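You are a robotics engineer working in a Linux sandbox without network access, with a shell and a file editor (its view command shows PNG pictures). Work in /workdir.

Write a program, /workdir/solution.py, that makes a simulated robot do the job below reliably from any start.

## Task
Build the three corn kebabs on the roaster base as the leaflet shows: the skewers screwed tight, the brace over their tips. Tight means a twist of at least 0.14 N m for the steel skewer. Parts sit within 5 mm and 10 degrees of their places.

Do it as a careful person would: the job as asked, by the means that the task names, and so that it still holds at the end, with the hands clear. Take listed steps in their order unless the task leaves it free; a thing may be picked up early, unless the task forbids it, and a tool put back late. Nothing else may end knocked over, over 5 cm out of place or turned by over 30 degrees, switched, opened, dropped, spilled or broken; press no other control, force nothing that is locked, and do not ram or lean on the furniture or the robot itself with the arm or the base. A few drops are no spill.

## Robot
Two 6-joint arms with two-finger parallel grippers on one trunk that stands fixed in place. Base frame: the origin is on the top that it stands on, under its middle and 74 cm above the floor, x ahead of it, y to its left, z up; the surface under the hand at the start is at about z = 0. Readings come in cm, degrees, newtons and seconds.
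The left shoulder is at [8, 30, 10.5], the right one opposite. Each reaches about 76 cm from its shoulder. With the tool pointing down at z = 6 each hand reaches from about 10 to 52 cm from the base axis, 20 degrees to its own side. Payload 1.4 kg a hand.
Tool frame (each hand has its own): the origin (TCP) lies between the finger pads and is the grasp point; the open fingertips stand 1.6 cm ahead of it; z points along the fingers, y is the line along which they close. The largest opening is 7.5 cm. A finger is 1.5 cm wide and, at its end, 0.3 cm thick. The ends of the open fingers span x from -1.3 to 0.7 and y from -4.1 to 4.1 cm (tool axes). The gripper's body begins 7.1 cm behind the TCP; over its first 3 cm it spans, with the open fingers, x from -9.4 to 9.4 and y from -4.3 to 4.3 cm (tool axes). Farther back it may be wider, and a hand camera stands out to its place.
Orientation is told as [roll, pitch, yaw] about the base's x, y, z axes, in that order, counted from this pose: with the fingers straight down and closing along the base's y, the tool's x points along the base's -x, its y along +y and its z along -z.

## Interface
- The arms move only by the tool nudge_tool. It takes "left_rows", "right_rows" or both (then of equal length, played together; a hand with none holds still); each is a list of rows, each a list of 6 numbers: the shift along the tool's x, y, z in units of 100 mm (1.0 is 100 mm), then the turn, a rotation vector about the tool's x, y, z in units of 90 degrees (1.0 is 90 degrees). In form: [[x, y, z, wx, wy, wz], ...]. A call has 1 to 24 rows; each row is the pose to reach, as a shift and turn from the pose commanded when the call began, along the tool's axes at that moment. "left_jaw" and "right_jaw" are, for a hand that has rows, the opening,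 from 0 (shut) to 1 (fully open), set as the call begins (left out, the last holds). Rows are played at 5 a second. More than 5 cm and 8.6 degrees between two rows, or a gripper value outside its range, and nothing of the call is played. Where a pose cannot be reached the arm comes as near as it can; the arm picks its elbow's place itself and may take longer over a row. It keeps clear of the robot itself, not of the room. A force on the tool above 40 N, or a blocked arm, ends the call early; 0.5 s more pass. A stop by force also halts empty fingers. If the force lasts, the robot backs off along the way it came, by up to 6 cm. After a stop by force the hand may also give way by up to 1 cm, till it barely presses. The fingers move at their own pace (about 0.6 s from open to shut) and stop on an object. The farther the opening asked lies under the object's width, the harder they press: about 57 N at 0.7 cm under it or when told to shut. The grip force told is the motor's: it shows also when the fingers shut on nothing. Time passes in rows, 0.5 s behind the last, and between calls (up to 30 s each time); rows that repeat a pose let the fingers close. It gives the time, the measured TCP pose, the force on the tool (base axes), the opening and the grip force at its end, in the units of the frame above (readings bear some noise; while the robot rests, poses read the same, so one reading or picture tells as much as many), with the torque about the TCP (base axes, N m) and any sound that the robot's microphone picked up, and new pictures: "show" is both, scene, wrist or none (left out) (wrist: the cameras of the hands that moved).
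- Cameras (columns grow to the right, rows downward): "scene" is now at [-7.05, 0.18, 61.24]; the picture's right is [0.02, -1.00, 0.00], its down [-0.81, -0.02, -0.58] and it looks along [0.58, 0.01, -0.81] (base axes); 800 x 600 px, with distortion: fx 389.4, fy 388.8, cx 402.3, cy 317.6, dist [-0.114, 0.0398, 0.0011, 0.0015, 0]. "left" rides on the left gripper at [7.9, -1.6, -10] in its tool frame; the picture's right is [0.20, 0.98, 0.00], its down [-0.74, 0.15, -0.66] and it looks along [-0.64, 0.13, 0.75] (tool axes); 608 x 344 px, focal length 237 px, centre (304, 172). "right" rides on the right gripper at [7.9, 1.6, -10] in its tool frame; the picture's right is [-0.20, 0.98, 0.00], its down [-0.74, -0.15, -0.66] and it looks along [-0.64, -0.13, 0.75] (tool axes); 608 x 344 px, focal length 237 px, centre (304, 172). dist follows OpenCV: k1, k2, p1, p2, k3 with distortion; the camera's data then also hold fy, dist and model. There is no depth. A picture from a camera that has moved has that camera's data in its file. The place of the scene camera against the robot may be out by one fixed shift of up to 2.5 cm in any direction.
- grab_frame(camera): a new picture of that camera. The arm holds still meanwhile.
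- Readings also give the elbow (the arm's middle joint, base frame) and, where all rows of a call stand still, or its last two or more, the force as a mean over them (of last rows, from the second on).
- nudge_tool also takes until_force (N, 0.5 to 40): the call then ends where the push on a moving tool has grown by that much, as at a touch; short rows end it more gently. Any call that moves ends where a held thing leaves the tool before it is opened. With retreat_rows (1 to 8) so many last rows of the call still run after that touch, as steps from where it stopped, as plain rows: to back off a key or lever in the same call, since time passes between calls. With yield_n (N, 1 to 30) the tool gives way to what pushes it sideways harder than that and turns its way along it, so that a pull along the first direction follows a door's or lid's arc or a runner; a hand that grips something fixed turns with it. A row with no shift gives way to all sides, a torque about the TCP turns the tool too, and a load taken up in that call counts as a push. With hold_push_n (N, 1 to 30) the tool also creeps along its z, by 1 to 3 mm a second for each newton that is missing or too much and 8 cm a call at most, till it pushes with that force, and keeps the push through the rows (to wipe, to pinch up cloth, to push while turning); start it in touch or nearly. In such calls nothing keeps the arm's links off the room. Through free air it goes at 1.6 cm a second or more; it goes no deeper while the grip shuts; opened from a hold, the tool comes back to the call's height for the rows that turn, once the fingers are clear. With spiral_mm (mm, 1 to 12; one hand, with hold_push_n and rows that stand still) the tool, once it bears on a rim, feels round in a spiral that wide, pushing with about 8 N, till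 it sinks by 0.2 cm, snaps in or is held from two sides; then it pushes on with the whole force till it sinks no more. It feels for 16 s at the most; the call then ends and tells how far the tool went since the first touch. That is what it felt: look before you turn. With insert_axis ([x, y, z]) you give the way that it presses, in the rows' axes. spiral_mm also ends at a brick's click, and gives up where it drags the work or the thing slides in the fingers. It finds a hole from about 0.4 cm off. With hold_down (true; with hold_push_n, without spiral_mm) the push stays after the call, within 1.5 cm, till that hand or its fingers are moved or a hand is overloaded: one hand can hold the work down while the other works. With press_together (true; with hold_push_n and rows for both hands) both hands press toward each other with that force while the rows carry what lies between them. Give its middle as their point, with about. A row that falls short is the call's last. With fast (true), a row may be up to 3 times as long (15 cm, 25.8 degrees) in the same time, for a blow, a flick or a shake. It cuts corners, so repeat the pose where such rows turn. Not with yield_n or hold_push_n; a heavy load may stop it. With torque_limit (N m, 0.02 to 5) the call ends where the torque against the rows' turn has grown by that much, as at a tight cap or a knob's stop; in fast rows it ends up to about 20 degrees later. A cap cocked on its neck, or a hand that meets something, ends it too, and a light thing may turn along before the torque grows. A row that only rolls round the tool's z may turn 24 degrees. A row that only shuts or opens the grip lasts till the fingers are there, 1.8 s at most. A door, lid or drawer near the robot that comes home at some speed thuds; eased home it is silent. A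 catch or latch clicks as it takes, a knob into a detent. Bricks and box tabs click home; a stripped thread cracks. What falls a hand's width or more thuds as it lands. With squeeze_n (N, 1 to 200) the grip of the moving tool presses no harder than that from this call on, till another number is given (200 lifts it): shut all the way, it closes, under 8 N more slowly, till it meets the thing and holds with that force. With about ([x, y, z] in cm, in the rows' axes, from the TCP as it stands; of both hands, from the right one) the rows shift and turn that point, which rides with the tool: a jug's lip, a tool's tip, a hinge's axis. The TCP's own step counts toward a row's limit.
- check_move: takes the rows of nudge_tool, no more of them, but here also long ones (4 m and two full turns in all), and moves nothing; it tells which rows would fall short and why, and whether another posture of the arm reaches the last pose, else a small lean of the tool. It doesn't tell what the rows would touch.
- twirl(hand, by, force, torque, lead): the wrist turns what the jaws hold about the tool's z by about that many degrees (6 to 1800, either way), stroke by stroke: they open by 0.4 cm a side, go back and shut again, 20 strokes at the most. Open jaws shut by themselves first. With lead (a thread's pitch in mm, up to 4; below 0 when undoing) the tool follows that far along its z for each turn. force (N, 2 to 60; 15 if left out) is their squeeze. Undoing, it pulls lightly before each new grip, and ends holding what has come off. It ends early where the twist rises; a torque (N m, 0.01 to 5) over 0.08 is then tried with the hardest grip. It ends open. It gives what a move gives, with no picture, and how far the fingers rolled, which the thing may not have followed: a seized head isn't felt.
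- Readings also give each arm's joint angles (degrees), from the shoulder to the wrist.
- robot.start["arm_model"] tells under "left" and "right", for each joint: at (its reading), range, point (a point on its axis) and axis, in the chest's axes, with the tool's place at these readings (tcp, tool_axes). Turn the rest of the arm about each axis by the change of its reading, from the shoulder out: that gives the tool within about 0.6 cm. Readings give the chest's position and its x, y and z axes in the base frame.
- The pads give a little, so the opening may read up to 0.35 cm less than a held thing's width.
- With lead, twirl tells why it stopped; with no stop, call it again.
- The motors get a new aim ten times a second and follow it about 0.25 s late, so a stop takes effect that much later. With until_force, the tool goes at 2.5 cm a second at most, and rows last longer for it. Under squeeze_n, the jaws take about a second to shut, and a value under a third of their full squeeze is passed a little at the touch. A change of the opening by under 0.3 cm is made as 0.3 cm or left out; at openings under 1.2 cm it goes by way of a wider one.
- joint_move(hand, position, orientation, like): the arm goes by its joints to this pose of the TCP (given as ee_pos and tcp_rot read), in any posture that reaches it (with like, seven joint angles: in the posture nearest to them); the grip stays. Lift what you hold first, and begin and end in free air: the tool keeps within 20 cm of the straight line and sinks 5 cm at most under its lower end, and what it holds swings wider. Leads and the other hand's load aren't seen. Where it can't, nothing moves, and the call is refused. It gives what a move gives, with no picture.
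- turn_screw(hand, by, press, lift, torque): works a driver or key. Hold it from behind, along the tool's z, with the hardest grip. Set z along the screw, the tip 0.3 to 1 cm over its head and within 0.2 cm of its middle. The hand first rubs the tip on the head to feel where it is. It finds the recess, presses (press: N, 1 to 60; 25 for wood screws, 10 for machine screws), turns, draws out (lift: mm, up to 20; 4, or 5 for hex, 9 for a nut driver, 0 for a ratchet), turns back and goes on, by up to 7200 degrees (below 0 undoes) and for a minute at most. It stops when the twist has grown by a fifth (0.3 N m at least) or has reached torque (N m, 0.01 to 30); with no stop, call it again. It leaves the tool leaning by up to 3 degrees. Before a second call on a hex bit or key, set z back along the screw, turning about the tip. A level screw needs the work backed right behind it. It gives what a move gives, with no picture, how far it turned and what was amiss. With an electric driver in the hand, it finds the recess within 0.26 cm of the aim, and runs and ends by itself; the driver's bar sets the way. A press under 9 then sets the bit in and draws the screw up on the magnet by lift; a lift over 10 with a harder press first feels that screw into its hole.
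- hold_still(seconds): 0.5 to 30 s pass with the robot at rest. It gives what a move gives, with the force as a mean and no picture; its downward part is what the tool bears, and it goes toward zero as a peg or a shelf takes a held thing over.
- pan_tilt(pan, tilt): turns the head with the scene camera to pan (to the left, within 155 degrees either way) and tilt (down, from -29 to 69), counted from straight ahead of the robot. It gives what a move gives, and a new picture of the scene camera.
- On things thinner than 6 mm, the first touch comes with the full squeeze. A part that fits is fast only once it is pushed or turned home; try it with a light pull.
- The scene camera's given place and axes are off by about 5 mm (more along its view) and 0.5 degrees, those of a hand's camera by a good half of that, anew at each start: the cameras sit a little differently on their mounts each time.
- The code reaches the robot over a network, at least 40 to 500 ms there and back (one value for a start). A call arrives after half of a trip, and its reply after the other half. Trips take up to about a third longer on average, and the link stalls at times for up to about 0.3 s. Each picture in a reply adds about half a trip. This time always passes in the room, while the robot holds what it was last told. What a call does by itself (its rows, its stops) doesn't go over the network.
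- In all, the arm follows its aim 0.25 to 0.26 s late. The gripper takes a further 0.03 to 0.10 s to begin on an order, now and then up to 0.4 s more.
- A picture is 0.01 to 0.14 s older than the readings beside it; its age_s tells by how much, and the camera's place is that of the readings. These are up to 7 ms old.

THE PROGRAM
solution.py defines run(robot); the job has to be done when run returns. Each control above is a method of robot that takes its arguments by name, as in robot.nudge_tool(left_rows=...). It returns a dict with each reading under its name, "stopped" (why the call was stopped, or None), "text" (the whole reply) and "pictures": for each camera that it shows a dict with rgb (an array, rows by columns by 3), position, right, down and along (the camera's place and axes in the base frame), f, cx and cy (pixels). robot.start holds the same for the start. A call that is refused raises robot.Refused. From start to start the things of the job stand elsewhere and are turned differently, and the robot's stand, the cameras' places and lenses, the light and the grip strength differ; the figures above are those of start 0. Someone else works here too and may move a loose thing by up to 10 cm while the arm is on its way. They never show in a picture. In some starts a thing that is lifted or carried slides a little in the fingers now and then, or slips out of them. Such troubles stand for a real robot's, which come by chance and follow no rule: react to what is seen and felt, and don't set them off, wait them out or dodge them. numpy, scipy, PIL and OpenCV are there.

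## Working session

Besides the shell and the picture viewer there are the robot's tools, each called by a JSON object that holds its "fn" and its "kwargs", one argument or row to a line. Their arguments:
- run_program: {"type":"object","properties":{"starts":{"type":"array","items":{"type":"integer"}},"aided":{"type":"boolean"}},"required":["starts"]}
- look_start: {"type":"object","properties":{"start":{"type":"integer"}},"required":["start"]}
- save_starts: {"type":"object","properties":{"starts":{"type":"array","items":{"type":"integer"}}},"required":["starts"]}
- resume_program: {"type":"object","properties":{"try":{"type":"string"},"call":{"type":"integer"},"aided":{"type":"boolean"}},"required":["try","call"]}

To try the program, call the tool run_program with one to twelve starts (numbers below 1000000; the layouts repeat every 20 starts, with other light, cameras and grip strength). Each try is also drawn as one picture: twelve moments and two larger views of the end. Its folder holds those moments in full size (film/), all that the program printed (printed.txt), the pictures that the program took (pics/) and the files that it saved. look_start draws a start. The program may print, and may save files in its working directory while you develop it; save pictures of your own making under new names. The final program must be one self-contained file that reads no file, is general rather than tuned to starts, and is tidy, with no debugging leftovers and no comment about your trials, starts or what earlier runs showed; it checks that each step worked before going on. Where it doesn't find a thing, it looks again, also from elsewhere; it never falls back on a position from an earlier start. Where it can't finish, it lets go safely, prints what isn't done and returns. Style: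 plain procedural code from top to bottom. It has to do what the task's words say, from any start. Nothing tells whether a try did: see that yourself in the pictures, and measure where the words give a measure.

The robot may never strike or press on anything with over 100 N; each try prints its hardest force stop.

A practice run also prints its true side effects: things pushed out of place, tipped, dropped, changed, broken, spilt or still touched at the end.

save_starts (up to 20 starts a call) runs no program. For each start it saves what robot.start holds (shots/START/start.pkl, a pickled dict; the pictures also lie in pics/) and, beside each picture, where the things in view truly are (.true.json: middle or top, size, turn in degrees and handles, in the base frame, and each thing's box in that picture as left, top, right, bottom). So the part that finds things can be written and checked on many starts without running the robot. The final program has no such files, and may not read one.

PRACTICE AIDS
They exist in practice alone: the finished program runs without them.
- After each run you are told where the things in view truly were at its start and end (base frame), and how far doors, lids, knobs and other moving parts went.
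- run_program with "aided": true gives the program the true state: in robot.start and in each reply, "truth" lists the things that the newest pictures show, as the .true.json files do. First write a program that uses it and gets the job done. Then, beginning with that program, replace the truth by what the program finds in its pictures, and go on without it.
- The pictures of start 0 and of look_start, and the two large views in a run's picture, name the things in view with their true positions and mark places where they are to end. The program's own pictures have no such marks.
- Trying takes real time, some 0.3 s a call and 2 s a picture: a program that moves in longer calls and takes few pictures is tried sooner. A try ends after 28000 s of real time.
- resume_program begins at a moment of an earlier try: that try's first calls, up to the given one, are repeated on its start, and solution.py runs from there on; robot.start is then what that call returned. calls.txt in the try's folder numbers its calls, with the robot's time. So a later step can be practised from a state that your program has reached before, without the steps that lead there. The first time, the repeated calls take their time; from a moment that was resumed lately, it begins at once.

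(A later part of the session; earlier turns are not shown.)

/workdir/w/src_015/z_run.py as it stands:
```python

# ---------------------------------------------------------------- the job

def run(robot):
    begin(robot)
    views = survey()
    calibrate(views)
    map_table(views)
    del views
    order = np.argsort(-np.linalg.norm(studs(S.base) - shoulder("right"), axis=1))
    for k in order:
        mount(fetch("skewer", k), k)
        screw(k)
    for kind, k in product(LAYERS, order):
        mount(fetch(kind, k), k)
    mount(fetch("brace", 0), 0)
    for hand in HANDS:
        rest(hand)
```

```bash
cd /workdir && cat src/j_act.py src/z_run.py
```

```text
# ---------------------------------------------------------------- seeing what a hand holds
# A slip is how a held part has moved since it was gripped: shifted across the fingers, along their
# closing line and along its own axis, and turned about these three through the pads.

SLIP_SPREAD = np.array([0.05, 0.08, 1, 2, 10, 3])
PIVOT_SPREAD = SLIP_SPREAD * [1, 1, 0, 1, 1, 1]


def sight(view, kind, x, reach=0.5):
    """The place of a part that stands at about x, as one picture has it; None if it is not there."""
    found, _ = search([view], SHAPES[kind], x, lattice((reach, 0.1), (reach, 0.1), 0, 0, 0, 0))
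    lean = 1 if kind == "skewer" else 2
    found, share = fit([view], SHAPES[kind], found, [0.2, 0.2, 0.02, lean, lean, 3 * (kind == "brace")], (3, 2, 1.5))
    note("    sight", kind, "n", S.robot.n, found - x, "share", share, "like", likeness([view], kind, found, share), true_of(kind, found))  #dev
    show([view], SHAPES[kind], found)  #dev
    return found if likeness([view], kind, found, share) > 0.8 else None


def holds(hand):
    return S.held[hand] is not None and opening(hand) > max(WIDTHS[S.held[hand].kind] - 1.2, 0.2)


def held_place(hand, slip):
    """The place of the held part if it has slipped so."""
    (point, axes), (offset, tool) = pose(hand), S.held[hand].gripped
    own, pad = axes @ tool.T, point + axes @ PAD
    frame = np.transpose([np.cross(axes[:, 1], own[:, 2]), axes[:, 1], own[:, 2]])
    swing = turn(frame @ slip[3:6])
    return place_of(pad + swing @ (point - own @ offset - pad + frame @ slip[:3]), swing @ own)


def grasp_on(hand, x):
    point, axes = pose(hand)
    return axes_of(x).T @ (point - x[:3]), axes_of(x).T @ axes


def variant(view, **changes):
    return SimpleNamespace(**{**vars(view), "free": view.free.copy(), "fields": {}, **changes})


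def on_held(view, part):
    """The picture for fitting the held part. In its own hand's picture a round lies in front of the fingers."""
    in_front = view.name != "scene" and part.kind in ROUNDS
    return variant(view, free=view.frame if in_front else view.free, of_base=False)


def round_held(view, part, x):
    """The picture without the held part."""
    view, spheres = variant(view, of_base=True), balls_of(SimpleNamespace(kind=part.kind, x=x))
    for centre, radius in zip(spheres[:, :3], spheres[:, 3]):
        hide(view, rim(centre, view.axes[:, 2], radius + 0.25, view.eye + UP))
    return view


def see_held(hand, view):
    """Measures how the held part sits in the fingers; gives its place. Only a clear slide along its axis counts."""
    part = S.held[hand]
    if not holds(hand):
        raise Trouble(f"the {part.kind} has slipped out of the fingers")
    view = on_held(view, part)

    def shape(slip, view):
        return SHAPES[part.kind](held_place(hand, slip), view)

    tries = [search([view], shape, np.r_[part.slip[:2], down, 0, angle, 0], lattice(0, 0, (0.3, 0.06), 0, (3, 0.75), 0), 1.5)
             for down in np.arange(-2.4, 1, 0.6) + part.slip[2] / 2 for angle in range(-24, 25, 6)]
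    guesses = [part.slip, max(tries, key=lambda found: found[1])[0]]
    fits = [fit([view], shape, guess, SLIP_SPREAD, prior=np.zeros(6)) for guess in guesses]
    slip, share = fits[fits[1][1] > fits[0][1] + 0.04]
    free = slip  #dev
    if abs(slip[2] - part.slip[2]) < 0.35:
        slip, share = fit([view], shape, np.r_[slip[:2], part.slip[2], slip[3:]], PIVOT_SPREAD, prior=np.zeros(6))
    part.slip, x = slip, held_place(hand, slip)
    note("    held", part.kind, "n", S.robot.n, "slip", part.slip, free[[2, 4]], "share", share, round(fits[0][1], 2), "at", x, true_of(part.kind, x))  #dev
    show([view], shape, part.slip)  #dev
    part.grasp = grasp_on(hand, x)
    return x


def see_site(hand, k):
    """The held part's place, and the top and yaw of its site as the arm's readings have them.
    The pictures of hand and head are fitted together; if the base has shifted, that is noted."""
    part, wrist, scene = S.held[hand], look(hand), look("scene")
    x = see_held(hand, wrist)
    views = [on_held(wrist, part), on_held(scene, part), round_held(wrist, part, x), round_held(scene, part, x)]
    base, _ = search(views[2:], base_shape, S.base, lattice((1.2, 0.2), (1.2, 0.2), 0, 0, 0, (8, 2)), 1.5)
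    base, share = fit(views[2:], base_shape, base, [0.3, 0.3, 0, 0, 0, 3])
    note("    base", base - S.base, share)  #dev
    if share < 0.2:
        raise Trouble("the base is not where it was")
    if norm((base - S.base) * [1, 1, 0, 0, 0, 0.15]) > 0.25:
        S.base = base

    def shape(p, view):
        drift, shift = np.r_[p[6:9], 0, 0, 0], np.r_[p[9:11], 0, 0, 0, p[11]]
        if view.of_base:
            return base_shape(S.base + shift - drift * (view.name == hand), view)
        return SHAPES[part.kind](held_place(hand, p) + drift * (view.name != hand), view)

    p, _ = fit(views, shape, np.r_[part.slip, np.zeros(6)], np.r_[PIVOT_SPREAD, [0.1] * 5, 0.7], prior=np.zeros(12))
    shares = [fit([view], shape, p, np.eye(12)[0] * 1e-3, (1.5,))[1] for view in views]  #dev
    x = held_place(hand, p)
    part.slip, part.grasp = p[:6], grasp_on(hand, x)
    top = S.base[:3] + np.r_[p[9:11], 0] - p[6:9] + about(2, p[11]) @ (site_for(part.kind, k).top - S.base[:3])
    note("    site", p, "shares", np.array(shares), "off", x[:3] - top)  #dev
    show(views, shape, p)  #dev
    return x, top, S.base[5] + p[11]


# ---------------------------------------------------------------- taking parts and putting them on

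SQUEEZE = {"skewer": 200, "brace": 40, **{kind: 6 for kind in ROUNDS}}
LOW_HOVER = 0.45
PRESS = 1.0  # how far below a site's top a part is sent; the soft arm turns that into a light push


def bring(hand, point, axes, **options):
    """Takes the held part along a straight line to a pose."""
    offset, tool = S.held[hand].grasp
    return move(hand, point + axes @ offset, axes @ tool, **options)


def take(pick):
    """Grips a part and lifts it."""
    hand, part = pick.hand, pick.part
    note("take", part.kind, hand, pick.x, "pitch", round(np.degrees(np.arccos(-pick.grasp[1][2, 2]))), "n", S.robot.n, "t", S.reply["time"])  #dev
    travel(hand, pick.entry, pick.width)
    x = sight(look(hand), part.kind, pick.x)
    S.failed.append(pick.q)
    if x is None:
        raise Trouble(f"the {part.kind} is not where it was")
    axes = axes_of(np.r_[pick.x[:5], x[5]])
    point = x[:3] + axes @ pick.grasp[0]
    stopped = move(hand, point + 0.7 * unit(goal(hand)[0] - point), axes @ pick.grasp[1], step=1.2)
    stopped = stopped or move(hand, point, step=1)
    if stopped or norm(pose(hand)[0] - point) > 0.9:
        raise Trouble(f"the {hand} hand is held up on its way to the {part.kind}")
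    settle(hand, 0.13)
    width = grip(hand, 0, SQUEEZE[part.kind], 8)
    note("    width", width)  #dev
    if not max(WIDTHS[part.kind] - 0.6, 0.15) < width < WIDTHS[part.kind] + 0.4:
        raise Trouble(f"the fingers have not got the {part.kind}")
    S.failed.pop()
    S.held[hand], S.loose = part, [other for other in S.loose if other is not part]
    across = pose(hand)[1][:, 1]
    part.slip = np.zeros(6)
    part.gripped = grasp_on(hand, x + np.r_[across * (across @ (pose(hand)[0] - x[:3] - axes @ pick.grasp[0])), 0, 0, 0])
    see_held(hand, look(hand))
    move(hand, goal(hand)[0] + 2.8 * UP, step=1)
    see_held(hand, look(hand))


def line_up(hand, k):
    """Brings the held part to just over its site; gives the site's top."""
    for count in range(4):
        x, top, yaw = see_site(hand, k)
        axes = about(2, x[5] + (wrap(yaw - x[5], 120) if S.held[hand].kind == "brace" else 0))
        miss = x[:3] - top - LOW_HOVER * UP
        if count and norm(miss * [1, 1, 0.4]) < 0.15 and norm(turn_of(axes.T @ axes_of(x))) < 1.5:
            break
        if miss[2] < -0.2 or miss[2] < 0.6 and norm(miss[:2]) > 0.6:
            move(hand, goal(hand)[0] + (0.8 - miss[2]) * UP, step=1)
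        bring(hand, top + LOW_HOVER * UP, axes, step=0.8)
        offset, tool = S.held[hand].grasp
        settle(hand, 0.1, -tool.T @ offset)
    return top


def has_sunk(hand, top):
    """Whether the held part has gone onto its site, by the readings and by a picture."""
    note("    press", held_place(hand, S.held[hand].slip)[:3] - top, force(hand))  #dev
    if held_place(hand, S.held[hand].slip)[2] > top[2] - 0.55:
        return False
    miss = see_held(hand, look(hand))[:3] - top
    return miss[2] < -0.5 and norm(miss[:2]) < 0.7


def feel_in(hand, top):
    """Presses the held part lightly on its site and moves it round in growing circles till it sinks."""
    move(hand, goal(hand)[0] - (LOW_HOVER + PRESS) * UP, step=0.4)
    (centre, axes), radii = goal(hand), (0.05, 0.17, 0.27, 0.35, 0.42, 0.5)
    if has_sunk(hand, top):
        return True
    for inner, outer in zip(radii, radii[1:]):
        points = centre + np.linspace(inner, outer, 17)[:, None] * arc(1, 0, 360, 17)
        follow(hand, [joints_for(hand, point, axes) for point in points], step=0.22)
        if has_sunk(hand, top):
            move(hand, centre, step=0.3)
            return True
    move(hand, centre + (PRESS + 1.6) * UP, step=0.8)
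    return False


def leave(hand, width):
    """Opens the fingers so far and draws the hand away."""
    grip(hand, width, rows=3)
    S.held[hand] = None
    way_out = way_in(hand, S.goal[hand], width, obstacles(hand))
    if way_out is None:
        note("    no way out")  #dev
        follow(hand, rising(hand, *goal(hand), goal(hand)[0][2] + 5), step=1.2)
    else:
        move(hand, *true_pose(hand, way_out), step=1.5)


def mount(hand, k):
    """Puts the held part on at stud k."""
    part = S.held[hand]
    site, x = site_for(part.kind, k), seat(part.kind, k, S.stacks[k])
    plan = plan_mount(hand, part.kind, part.grasp, site)
    if plan is None:
        raise Trouble(f"the {part.kind} cannot be put on as it is held")
    note("mount", part.kind, k, site.top, "low", plan.low, "n", S.robot.n)  #dev
    hovers = [posture(hand, site.top + height * UP, plan.axes, part.grasp) for height in (3, 2.2, HOVER)]
    travel(hand, next(q for q in hovers if joint_room(q) > 2))
    if not any(feel_in(hand, line_up(hand, k)) for _ in range(3)):
        raise Trouble(f"the {part.kind} does not go on")
    if part.kind != "skewer":
        move(hand, goal(hand)[0] - (site.top[2] - PRESS - plan.low) * UP, step=0.8)
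    note("    low", held_place(hand, part.slip), force(hand))  #dev
    x = seat(part.kind, k, S.stacks[k])
    S.stacks[k] = S.stacks[k] + [part.kind]
    leave(hand, WIDTHS[part.kind] + 1.2)
    if sight(look(hand), part.kind, x + np.r_[0.25 * (part.kind == "skewer") * UP, 0, 0, 0]) is None:
        note("    NOT SEEN")  #dev


def put_down(hand, x):
    part = S.held[hand]
    note("put down", part.kind, x, "n", S.robot.n)  #dev
    travel(hand, posture(hand, x[:3] + 4 * UP, axes_of(x), part.grasp))
    see_held(hand, look(hand))
    bring(hand, x[:3] + 0.6 * UP, axes_of(x), step=1.2)
    settle(hand, 0.15)
    bring(hand, x[:3] - 0.1 * UP, axes_of(x), step=0.5)
    part.x = x
    S.loose.append(part)
    leave(hand, WIDTHS[part.kind] + 1.2)
    found = sight(look(hand), part.kind, x, 1.0)
    part.x = x if found is None else found


def fetch(kind, k):
    """Takes a part of this kind so that it can go on at stud k, if need be by way of a free spot; gives the hand."""
    site = site_for(kind, k)
    parts = sorted([part for part in S.loose if part.kind == kind],
                   key=lambda part: norm(part.x[:3] - S.base[:3]) + 100 * (part.likeness < 1.15))
    for _ in range(2):
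        for part in parts:
            pick = plan_direct(part, site)
            if pick:
                take(pick)
                return pick.hand
        relay = next(filter(None, (plan_relay(part, site) for part in parts)), None)
        if relay is None:
            break
        take(relay[0])
        put_down(relay[0].hand, relay[1])
    raise Trouble(f"no {kind} is found within reach")


# ---------------------------------------------------------------- screwing a skewer tight

def turn_skewer(plan, degrees, squeeze, **options):
    """Turns a skewer clockwise stroke by stroke, by so many degrees or till the twist has stopped two
    strokes in a row; tells whether it has."""
    hand, path, stops = plan.hand, plan.path, 0
    note("turn", hand, plan.yaws[[0, -1]], "n", S.robot.n, "t", S.reply["time"])  #dev
    travel(hand, plan.entry, plan.width + PLAY)
    move(hand, *true_pose(hand, path[plan.door]), step=1.2)
    at = plan.door
    while degrees > 0 and stops < 2:
        follow(hand, path[at::-1])
        settle(hand, 0.12)
        if abs(grip(hand, 0, squeeze, 5) - plan.width) > 0.3:
            note("    width", opening(hand))  #dev
            raise Trouble("the fingers have not got the skewer")
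        held = opening(hand)  #dev
        stopped = follow(hand, path, **options)
        if stopped and "torque" not in stopped:
            raise Trouble(f"the {hand} hand was stopped in turning the skewer: {stopped}")
        stops, degrees = stops + 1 if stopped else 0, degrees - 5 * (len(path) - 1)
        at = int(np.argmin([norm(q - S.goal[hand]) for q in path]))
        note("    stroke", held, bool(stopped), 5 * at, torque(hand), force(hand))  #dev
        grip(hand, plan.width + PLAY, rows=2)
    follow(hand, path[at:plan.door] + path[at:plan.door:-1] + [path[plan.door]])
    move(hand, *true_pose(hand, plan.entry), step=1.5)
    return stops == 2


def screw(k):
    """Spins the skewer down by its rod, then tightens it by its nut."""
    foot = seat("skewer", k, [])[:3]
    spin = plan_strokes(foot, 11, (0, 15, 30), 2 * ROD, 40)
    tighten = plan_strokes(foot, 1.55, (-22, -30), 2 * NUT_RADIUS - 0.1, 20)
    if spin is None or tighten is None:
        raise Trouble("there is no room for turning the skewer")
    turn_skewer(spin, 1150, 30, step=2)
    if not turn_skewer(tighten, 1300, 40, step=0.5, torque_limit=0.2):
        raise Trouble("the skewer does not get tight")
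    rest(tighten.hand)

# ---------------------------------------------------------------- the job

def clear_hands():
    """Sets down what a hand still holds, and takes both hands to rest."""
    for hand in HANDS:
        part = S.held[hand]
        if holds(hand):
            places = (x for above in (0, 0.8) for spot in islice(free_spots(part), 60)
                      for x in plan_put(hand, part, part.grasp, spot + above * UP))
            for x in islice(places, 1):
                put_down(hand, x)
            if holds(hand):
                raise Trouble(f"there is no place to set the {part.kind} down")
        elif distance(S.goal[hand], stance(hand, *REST)) > 1:
            leave(hand, opening(hand) + 1)
        rest(hand)


def take_stock(kind, k, below):
    """Finds the base and the loose parts anew, and whether the part that was being put on is on."""
    views = survey_again()
    S.stacks[k] = below
    base = find_base(views)
    if base is None:
        raise Trouble("the roaster base is not found")
    S.base, x = base, None
    x = seat(kind, k, below)
    found = part_at(nearest_views(views, x[:3] + UP), kind, x)
    note("stock", kind, found.x - x, found.likeness, S.base)  #dev
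    if found.likeness > 0.8 and norm(found.x[:3] - x[:3]) < 0.6:
        S.stacks[k] = below + [kind]
    S.loose = [part for part in find_parts(views) if all(norm(part.x[:3] - other.x[:3]) > 1.5 for other in built())]
    note("    loose", [(part.kind, part.x) for part in S.loose])  #dev


def put_on(kind, k):
    """Puts a part on at stud k; after any trouble it looks over the table and begins again."""
    below = S.stacks[k]
    for attempt in range(6):
        try:
            if attempt:
                clear_hands()
                take_stock(kind, k, below)
            if S.stacks[k] == below:
                mount(fetch(kind, k), k)
            if kind == "skewer":
                screw(k)
            return
        except (Trouble, S.robot.Refused) as trouble:
            note("TROUBLE", trouble, "n", S.robot.n, "t", S.reply["time"])  #dev
            last = trouble
    raise Trouble(last)


def run(robot):
    begin(robot)
    views = survey()
    calibrate(views)
    map_table(views)
    del views
    order = np.argsort(-np.linalg.norm(studs(S.base) - shoulder("right"), axis=1))
    for kind, k in [*product(("skewer", *LAYERS), order), ("brace", 0)]:
        put_on(kind, k)
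    clear_hands()
    note("DONE t", S.reply["time"])  #dev
```

```bash
cd /workdir; cat w/build.py w/devlog.py w/dev.py
```

```text
# build.py final | build.py EXP.py|main [RUN CALL]
import sys,glob,re
a=sys.argv[1:]
parts=[open(f).read() for f in sorted(glob.glob('/workdir/src/[a-y]_*.py'))]
parts.append(open('/workdir/src/z_run.py' if a[0] in('final','main') else a[0]).read())
s='\n'.join(parts)
if a[0]=='final':
    s=''.join(l for l in s.splitlines(True) if '#dev' not in l)
else:
    rp=(glob.glob('/workdir/runs/%s_*'%a[1])[0]+'/log.pkl',int(a[2])) if len(a)>1 else ()
    s+='\nREPLAY=%r\n'%(rp,)+open('/workdir/w/devlog.py').read()
compile(s,'solution.py','exec')
open('/workdir/solution.py','w').write(s)

# ---------------------------------------------------------------- dev harness
import pickle, time, os, sys, traceback
np.set_printoptions(precision=2, suppress=True, linewidth=220)
NOTES = []
def note(*a):
    NOTES.append(' '.join(str(round(x, 3) if isinstance(x, float) else x) for x in a))
    if getattr(S, 'echo', 0): print(NOTES[-1])
def _pack(r):
    r = dict(r)
    r['pictures'] = {k: dict(p, rgb=cv2.imencode('.png', p['rgb'], [cv2.IMWRITE_PNG_COMPRESSION, 1])[1]) for k, p in (r.get('pictures') or {}).items()}
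    return r
def _unpack(r):
    r = dict(r)
    r['pictures'] = {k: dict(p, rgb=cv2.imdecode(p['rgb'], 1)) for k, p in (r.get('pictures') or {}).items()}
    return r
def load_log(path):
    out = []
    with open(path, 'rb') as f:
        while True:
            try: out.append(pickle.load(f))
            except EOFError: return out
def true_of(kind, x):
    T = [np.array(t['centre']) for t in S.robot.truth or [] if kind in t['name'] and ('brace' in t['name']) == (kind == 'brace')]
    c = x[:3] + axis_of(x) * (ROUNDS[kind][1] / 2 if kind in ROUNDS else 6.75)
    return 'true-est %s' % min((t - c for t in T), key=norm) if T and kind != 'brace' else ''
def show(views, shape, p):
    if not S.robot.f: return
    os.makedirs('ov', exist_ok=True)
    for name in {v.name for v in views}:
        vs = [v for v in views if v.name == name]
        im = cv2.resize(vs[0].image[..., ::-1], None, fx=2, fy=2, interpolation=cv2.INTER_CUBIC)
        for v in vs:
            P = np.vstack(shape(p, v))
            for u, ok in zip(project(v, P), shows(v, P)):
                if abs(u).max() < 2000: cv2.circle(im, (int(round(2 * u[0] + .5)), int(round(2 * u[1] + .5))), 1, (255, 0, 255) if ok else (255, 200, 0), -1)
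        if name == 'scene':
            u = (project(vs[0], S.base[:3] + 8 * UP) * 2).astype(int); im = im[max(u[1] - 230, 0):u[1] + 200, max(u[0] - 250, 0):u[0] + 250]
        cv2.imwrite('ov/%04d_%s%d.jpg' % (S.robot.n, name, len(views)), im, [cv2.IMWRITE_JPEG_QUALITY, 88])
class ReplayEnd(BaseException): pass
class Tape:
    def __init__(s, robot, replay=None, upto=0):
        s.robot, s.n, s.upto = robot, 0, upto
        s.old = load_log(replay) if replay else None
        s.f = open('log.pkl', 'wb') if robot else None
        s.Refused = robot.Refused if robot else KeyError
        s.start = _unpack(s.old[0][2]) if s.old else robot.start
        s.truth = s.start.get('truth')
        s.put(('start', {}, _pack(s.start)))
    def put(s, e):
        if s.f: pickle.dump(e, s.f); s.f.flush()
    def __getattr__(s, name):
        def call(**kw):
            s.n += 1
            if s.old and s.n <= s.upto:
                if s.n >= len(s.old): raise ReplayEnd()
                e = s.old[s.n]
                if e[0] != name: note('!!REPLAY MISMATCH', s.n, e[0], name); raise ReplayEnd()
                r = _unpack(e[2]); s.put(e)
            else:
                if not s.robot: raise ReplayEnd()
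                r = getattr(s.robot, name)(**kw); s.put((name, kw, _pack(r)))
            if r.get('truth'): s.truth = r['truth']
            if 'time' in r:
                hs = [h for h in HANDS if h + '_rows' in kw or kw.get('hand') == h]
                extra = [l for l in r['text'].split('\n') if l and not l.startswith(('time', 'left_', 'right_', 'chest', 'head', 'left joints', 'right joints', 'stopped', 'pictures'))]
                if extra or r['stopped'] or getattr(S, 'verbose', 0):
                    note('  #%d t%.0f' % (s.n, r['time']), name, *['%s %s F%s T%s w%.2f g%.0f' % (h[0], r[h + '_ee_pos'], r[h + '_ft_force'], r[h + '_wrist_torque'], r[h + '_width'], r[h + '_gripper_force']) for h in hs], r['stopped'] or '', *extra)
            return r
        return call
_run = run
def run(robot):
    t0 = time.process_time()
    try: _run(Tape(robot, *REPLAY))
    except ReplayEnd: note('replay end')
    except Exception:
        note(traceback.format_exc()); print(traceback.format_exc()[-160:])
    finally:
        note('cpu', time.process_time() - t0)
        if robot: open('out.txt', 'w').write('\n'.join(NOTES) + '\n')
import pickle,glob,sys,time
for f in sorted(glob.glob('/workdir/src/[a-y]_*.py')): exec(compile(open(f).read(),f,'exec'))
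np.set_printoptions(precision=2,suppress=True,linewidth=200)
note=print
def fresh(): S.stacks=[[],[],[]];S.base=None;S.failed=[];S.fault={'left':USUAL_FAULT.copy(),'right':USUAL_FAULT.copy(),'scene':np.zeros(6)}
def rq(r,h): return inverse(h,np.array(r[h+'_ee_pos']),Rotation.from_euler('xyz',r[h+'_tcp_rot'],degrees=True).as_matrix()@TOOL_DOWN)
def overlay(v,curves,size=300,pad=1.3,gam=0.7,txt=''):
    U=project(v,np.vstack(curves));u=(U.min(0)+U.max(0))/2;s=size/((U.max(0)-U.min(0)).max()*pad)
    M=np.array([[s,0,size/2-u[0]*s],[0,s,size/2-u[1]*s]])
    im=cv2.warpAffine(v.image[...,::-1],M,(size,size),flags=cv2.INTER_CUBIC);im=((im/255.)**gam*255).astype(np.uint8)
    for p in (U-u)*s+size/2: cv2.circle(im,(int(round(p[0])),int(round(p[1]))),1,(255,0,255),-1)
    cv2.putText(im,txt,(2,12),0,.45,(255,0,0),1)
    return im
def sheet(ims,cols=6,out='/workdir/w/o.png'):
    ims=list(ims)
    while len(ims)%cols: ims.append(ims[0]*0)
    cv2.imwrite(out,np.vstack([np.hstack(ims[i:i+cols]) for i in range(0,len(ims),cols)]))
exec(open('/workdir/w/devlog.py').read().split('_run = run')[0].replace('def note(','def note2('))
def dataset(k,cal=True):
    """views of the survey of start k, truth"""
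    d=sorted(glob.glob('/workdir/runs/01[012]_start%d'%k))[0];L=load_log(d+'/log.pkl');fresh();V=[];T=[];last=L[0][2]
    for name,kw,r in L[1:]:
        if 'time' in r: last=r
        for t in r.get('truth') or []:
            if not any(t['name']==u['name'] and norm(np.array(t['centre'])-u['centre'])<1 for u in T): T.append(t)
        for h,p in _unpack(r)['pictures'].items():
            V.append(make_view(h,p,{g:(rq(last,g),last[g+'_width']) for g in HANDS}))
    if cal:
        S.fault,S.spots,poses=pickle.load(open('/workdir/w/cal/%d.pkl'%k,'rb'))
        for v,p in zip(V,poses): place_view(v);v.eye,v.axes,v.f=p
    return V,T
STARTS=[0,1,2]+list(range(4,20))

def crop(v,p,r,size=100):
    u=project(v,p);s=size/(2*r*v.f/((p-v.eye)@v.axes[:,2]))
    return cv2.warpAffine(v.image[...,::-1],np.array([[s,0,size/2-u[0]*s],[0,s,size/2-u[1]*s]]),(size,size),flags=cv2.INTER_CUBIC)
```

```bash
cd /workdir && cat w/hd.py w/t36.py w/p1.py w/dump1.py w/st1.py w/pic.py w/ovs.py; ls runs | tail -12; ls w/cal
```

```text
exec(open('/workdir/w/dev.py').read())
def cases(name,what='held'):
    L=load_log('/workdir/runs/%s/log.pkl'%name)
    for d in pickle.load(open('/workdir/w/cal/H%s.pkl'%name,'rb')):
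        if d['what']!=what: continue
        vars(S).update(d['state']);S.reply=d['reply'];hand=d['hand'];n=d['n'];S.robot=SimpleNamespace(n=n,f=None)
        arms={h:(joints(h),opening(h)) for h in HANDS}
        pic=lambda n,h: make_view(h,_unpack(L[n][2])['pictures'][h],arms)
        T=S.robot.truth=[t for m in (n,n-d['both']) for t in L[m][2].get('truth') or []]
        yield SimpleNamespace(part=S.held[hand],wrist=pic(n-d['both'],hand),scene=pic(n,'scene') if d['both'] else None,T=T,**d)
def terr(c,kind,x):
    T=[np.array(t['centre']) for t in c.T if kind in t['name'] and 'brace' not in t['name'] and 'board' not in t['name']]
    m=x[:3]+axis_of(x)*(ROUNDS[kind][1]/2 if kind in ROUNDS else 6.75)
    return min((t-m for t in T),key=norm) if T else np.full(3,np.nan)
exec(open('w/hd.py').read())
def hole_shows(view,kind,x):
    axis=axis_of(x);face=x[:3]+axis*ROUNDS[kind][1]*((view.eye-x[:3])@axis>0)
    b=sample(view.image,project(view,np.vstack([face,rim(face,axis,0.85,view.eye,count=4)]))).max(1)
    return float(np.clip(1-b[0]/(b[1:].min()+1),0,1))
R=[]
for name in sys.argv[1:]:
  for c in cases(name):
    p=c.part
    if p.kind not in ROUNDS: continue
    v=on_held(c.wrist,p);h=c.hand
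    shape=lambda s,view:SHAPES[p.kind](held_place(h,s),view)
    s0,sh0=fit([v],shape,p.slip*[1,1,0,1,1,1]*(abs(p.slip[2])<.3),PIVOT_SPREAD,prior=np.zeros(6))
    tries=[search([v],shape,np.r_[0,0,d,0,a,0],lattice(0,0,(0.3,0.06),0,(3,0.75),0),1.5) for d in np.arange(-2.4,1,0.6) for a in range(-24,25,6)]
    s1,sh1=fit([v],shape,max(tries,key=lambda f:f[1])[0],SLIP_SPREAD,prior=np.zeros(6))
    x0,x1=held_place(h,s0),held_place(h,s1)
    R.append((name[-2:],c.n,p.kind,np.degrees(np.arccos(-p.gripped[1][2,2])),sh0,hole_shows(v,p.kind,x0),sh1,hole_shows(v,p.kind,x1),s1[2],s1[4],s0[4],*terr(c,p.kind,x0)))
pickle.dump(R,open('w/r%s.pkl'%sys.argv[1],'wb'))
exec(open('w/dev.py').read())
def setup(k):
    S.fault,S.base,S.loose,S.boards,S.fixed=pickle.load(open('w/cal/M%d.pkl'%k,'rb'))
    S.stacks=[[],[],[]];S.failed=[];S.chance=np.random.default_rng(0);S.held={h:None for h in HANDS};S.goal={h:stance(h,*REST) for h in HANDS}
    S.loose=[p for p in S.loose if p.likeness>1.15]
allowed=lambda h,p:True
def rm(p): S.loose=[q for q in S.loose if q is not p]
def carry(kind,site):
    t0=time.process_time()
    c=sorted([p for p in S.loose if p.kind==kind],key=lambda p:norm(p.x[:3]-S.base[:3]))
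    for p in c:
        pk=plan_direct(p,site)
        if pk: break
    if not pk:
        for p in c:
            r=plan_relay(p,site)
            if r: break
        if not r:
            print('   ',kind,'NO PLAN',[p.x for p in c]);rm(c[0]);return None
        print('   ',kind,'relay',r[0].hand,p.x,'->',r[1]);p.x=r[1];pk=plan_direct(p,site)
    t1=time.process_time()
    h=pk.hand;rest=S.goal[h]
    try:
        n1=len(route(h,rest,pk.entry,pk.width,NOTHING))
    except Trouble as e: n1='NOWAY'
    rm(p)
    m=plan_mount(h,kind,pk.grasp,site)
    up=posture(h,pk.x[:3]+2.5*UP,axes_of(pk.x),pk.grasp);hov=posture(h,site.top+3*UP,m.axes,pk.grasp)
    if joint_room(hov)<2: hov=posture(h,site.top+HOVER*UP,m.axes,pk.grasp);print('    lowhover')
    try:
        n2=len(route(h,up,hov,WIDTHS[kind],load_of(SimpleNamespace(kind=kind,grasp=pk.grasp))))
    except Trouble as e: n2='NOWAY'
    pitch=np.degrees(np.arccos(-pk.grasp[1][2,2]))
    print('   ',kind,h,p.x[:5],'pitch %.0f'%pitch,'w %.1f'%(pk.width-WIDTHS[kind]),'slide %.1f'%(m.low-site.seat),'yaw %.0f'%wrap(bearing(-(m.axes@pk.grasp[1])[:,0])),'routes',n1,n2,'cpu %.1f %.1f'%(t1-t0,time.process_time()-t1))
    return m
if __name__=='__main__':
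  for k in map(int,sys.argv[1:]):
    setup(k);print('start',k,S.base)
    order=sorted(range(3),key=lambda i:-norm(studs(S.base)[i]-shoulder('right')))
    sk=[]
    for i in order:
        site=site_for("skewer",i);carry("skewer",site)
        s=seat('skewer',i,[])[:3];S.stacks[i]=['skewer']
        t0=time.process_time()
        a=plan_strokes(s,11,(0,15,30),0.4,40);b=plan_strokes(s,1.55,(-22,-30),2.48,20)
        f=lambda a:a and (a.hand,len(a.yaws)*5-5,int(a.yaws[0]))
        def rr(a,w):
            try: return len(route(a.hand,S.goal[a.hand],a.entry,w,NOTHING))
            except Exception: return 'NOWAY'
        print('      spin',f(a),'tight',f(b),rr(a,2.2),rr(b,4),'cpu %.1f'%(time.process_time()-t0))
    for kind in LAYERS:
        for i in order:
            carry(kind,site_for(kind,i));S.stacks[i].append(kind)
    carry('brace',site_for("brace",0))
    sys.stdout.flush()
exec(open('/workdir/w/rp.py').read())
import pickle,copy
for name in sys.argv[1:]:
    out=[]
    def hook(ns):
        S=ns['S'];old=ns['see_held'];olds=ns['sight'];oldm=ns['map_table']
        def st(**kw):
            n=S.robot.n
            out.append(dict(n=n,both=S.robot.old[n][1].get('camera')=='scene',state=copy.deepcopy({k:getattr(S,k,None) for k in('fault','base','base0','stacks','held','loose','boards','fixed','goal','command')}),reply={k:v for k,v in S.reply.items() if k!='pictures'},caller=sys._getframe(2).f_code.co_name,**kw))
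        def see_held(hand,view): st(what='held',hand=hand);return old(hand,view)
        def sight(view,kind,x,reach=.5): st(what='sight',hand=view.name,kind=kind,x=x.copy());return olds(view,kind,x,reach)
        def map_table(v): oldm(v);S.base0=S.base.copy()
        ns.update(see_held=see_held,sight=sight,map_table=map_table)
    ns=replay(name,hook=hook)
    pickle.dump(out,open('/workdir/w/cal/H%s.pkl'%name,'wb'));print(name,len(out),ns['NOTES'][-2][-80:])
import sys,re,glob,numpy as np
np.set_printoptions(precision=2,suppress=True,linewidth=200)
def vec(s): return np.array(s.split(),float)
for d in sorted(glob.glob('/workdir/runs/%s_start*'%sys.argv[1])):
    print(d[-11:]);L=open(d+'/out.txt').read().split('\n');cur=None;out=[]
    for l in L:
        if l.startswith('take'):
            cur=dict(kind=l.split()[1],tilt=np.linalg.norm(vec(re.search(r'\[(.*?)\]',l)[1])[3:5]),e=[],press=0,site=0,s=None,slip=0);out.append(cur)
        if cur is None: continue
        m=re.search(r'true-est \[(.*?)\]',l)
        if l.startswith('    sight') and cur['s'] is None and m: cur['s']=np.linalg.norm(vec(m[1])[:2])
        if l.startswith('    held'):
            sl=vec(re.search(r'slip \[(.*?)\]',l)[1]);cur['slip']=max(cur['slip'],abs(sl[2]))
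            if m and not cur['press']: cur['e'].append(np.linalg.norm(vec(m[1])[:2]))
        cur['press']+=l.startswith('    press');cur['site']+=l.startswith('    site')
    print('  '+' | '.join('%s%s %.0f/%.0f/%.0f s%d p%d%s'%(c['kind'][:2],'T' if c['tilt']>10 else '',100*(c['s'] or 0),100*c['e'][0] if c['e'] else 0,100*c['e'][-1] if c['e'] else 0,c['site'],c['press'],' SL%.1f'%c['slip'] if c['slip'] else '') for c in out if c['site']))
# pic.py RUN scale cols [x0,y0,x1,y1] n n n ... : montage of logged pictures
exec(open('/workdir/w/dev.py').read())
d=glob.glob('/workdir/runs/'+sys.argv[1])[0];L=load_log(d+'/log.pkl');s=float(sys.argv[2]);ims=[];a=sys.argv[4:];c=(0,0,608,344)
if ',' in a[0]: c=eval(a.pop(0))
for n in a:
    for h,p in _unpack(L[int(n)][2])['pictures'].items():
        im=p['rgb'][c[1]:c[3],c[0]:c[2],::-1] if h!='scene' else p['rgb'][...,::-1]
        im=cv2.resize(im,(int((c[2]-c[0])*s),int((c[3]-c[1])*s)),interpolation=cv2.INTER_CUBIC);cv2.putText(im,n,(3,15),0,.6,(0,0,255),2);ims.append(im)
sheet(ims,int(sys.argv[3]))
import sys,cv2,numpy as np
# ovs.py RUN cols scale x0,y0,x1,y1 names...
d='/workdir/runs/'+sys.argv[1]+'/ov/';cols=int(sys.argv[2]);s=float(sys.argv[3]);c=eval(sys.argv[4]);ims=[]
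for n in sys.argv[5:]:
    import glob
    f=sorted(glob.glob(d+n+'*'))[0];im=cv2.imread(f)
    if 'scene' not in f: im=im[c[1]:c[3],c[0]:c[2]]
    im=cv2.resize(im,(int((c[2]-c[0])*s),int((c[3]-c[1])*s)));cv2.putText(im,n,(3,15),0,.5,(0,0,255),1);ims.append(im)
while len(ims)%cols: ims.append(ims[0]*0)
cv2.imwrite('/workdir/w/o.png',np.vstack([np.hstack(ims[i:i+cols]) for i in range(0,len(ims),cols)]))
015_start5
016_start0
016_start1
016_start2
016_start5
017_start0
017_start1
017_start12
017_start18
017_start2
017_start5
017_start7
0.pkl
1.pkl
10.pkl
11.pkl
12.pkl
13.pkl
14.pkl
15.pkl
16.pkl
17.pkl
18.pkl
19.pkl
2.pkl
4.pkl
5.pkl
6.pkl
7.pkl
8.pkl
9.pkl
H015_start0.pkl
H015_start1.pkl
H015_start2.pkl
H015_start5.pkl
H016_start0.pkl
H016_start2.pkl
H016_start5.pkl
H017_start0.pkl
H017_start1.pkl
H017_start12.pkl
H017_start18.pkl
H017_start2.pkl
H017_start5.pkl
H017_start7.pkl
M0.pkl
M1.pkl
M10.pkl
M11.pkl
M12.pkl
M13.pkl
M14.pkl
M15.pkl
M16.pkl
M17.pkl
M18.pkl
M19.pkl
M2.pkl
M4.pkl
M5.pkl
M6.pkl
M7.pkl
M8.pkl
M9.pkl
P0.pkl
P1.pkl
P10.pkl
P11.pkl
P12.pkl
P13.pkl
P14.pkl
P15.pkl
P16.pkl
P17.pkl
P18.pkl
P19.pkl
P2.pkl
P4.pkl
P5.pkl
P6.pkl
P7.pkl
P8.pkl
P9.pkl
T0.pkl
T1.pkl
T10.pkl
T11.pkl
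T12.pkl
T13.pkl
T14.pkl
T15.pkl
T16.pkl
T17.pkl
T18.pkl
T19.pkl
T2.pkl
T4.pkl
T5.pkl
T6.pkl
T7.pkl
T8.pkl
T9.pkl
an0.pkl
an1.pkl
an10.pkl
an11.pkl
an12.pkl
an13.pkl
an14.pkl
an15.pkl
an16.pkl
an2.pkl
an4.pkl
an5.pkl
an6.pkl
an7.pkl
an8.pkl
an9.pkl
calls.pkl
lag.npy
tr0.pkl
tr1.pkl
tr10.pkl
tr11.pkl
tr12.pkl
tr13.pkl
tr14.pkl
tr15.pkl
tr16.pkl
tr2.pkl
tr4.pkl
tr5.pkl
tr6.pkl
tr7.pkl
tr8.pkl
tr9.pkl
```

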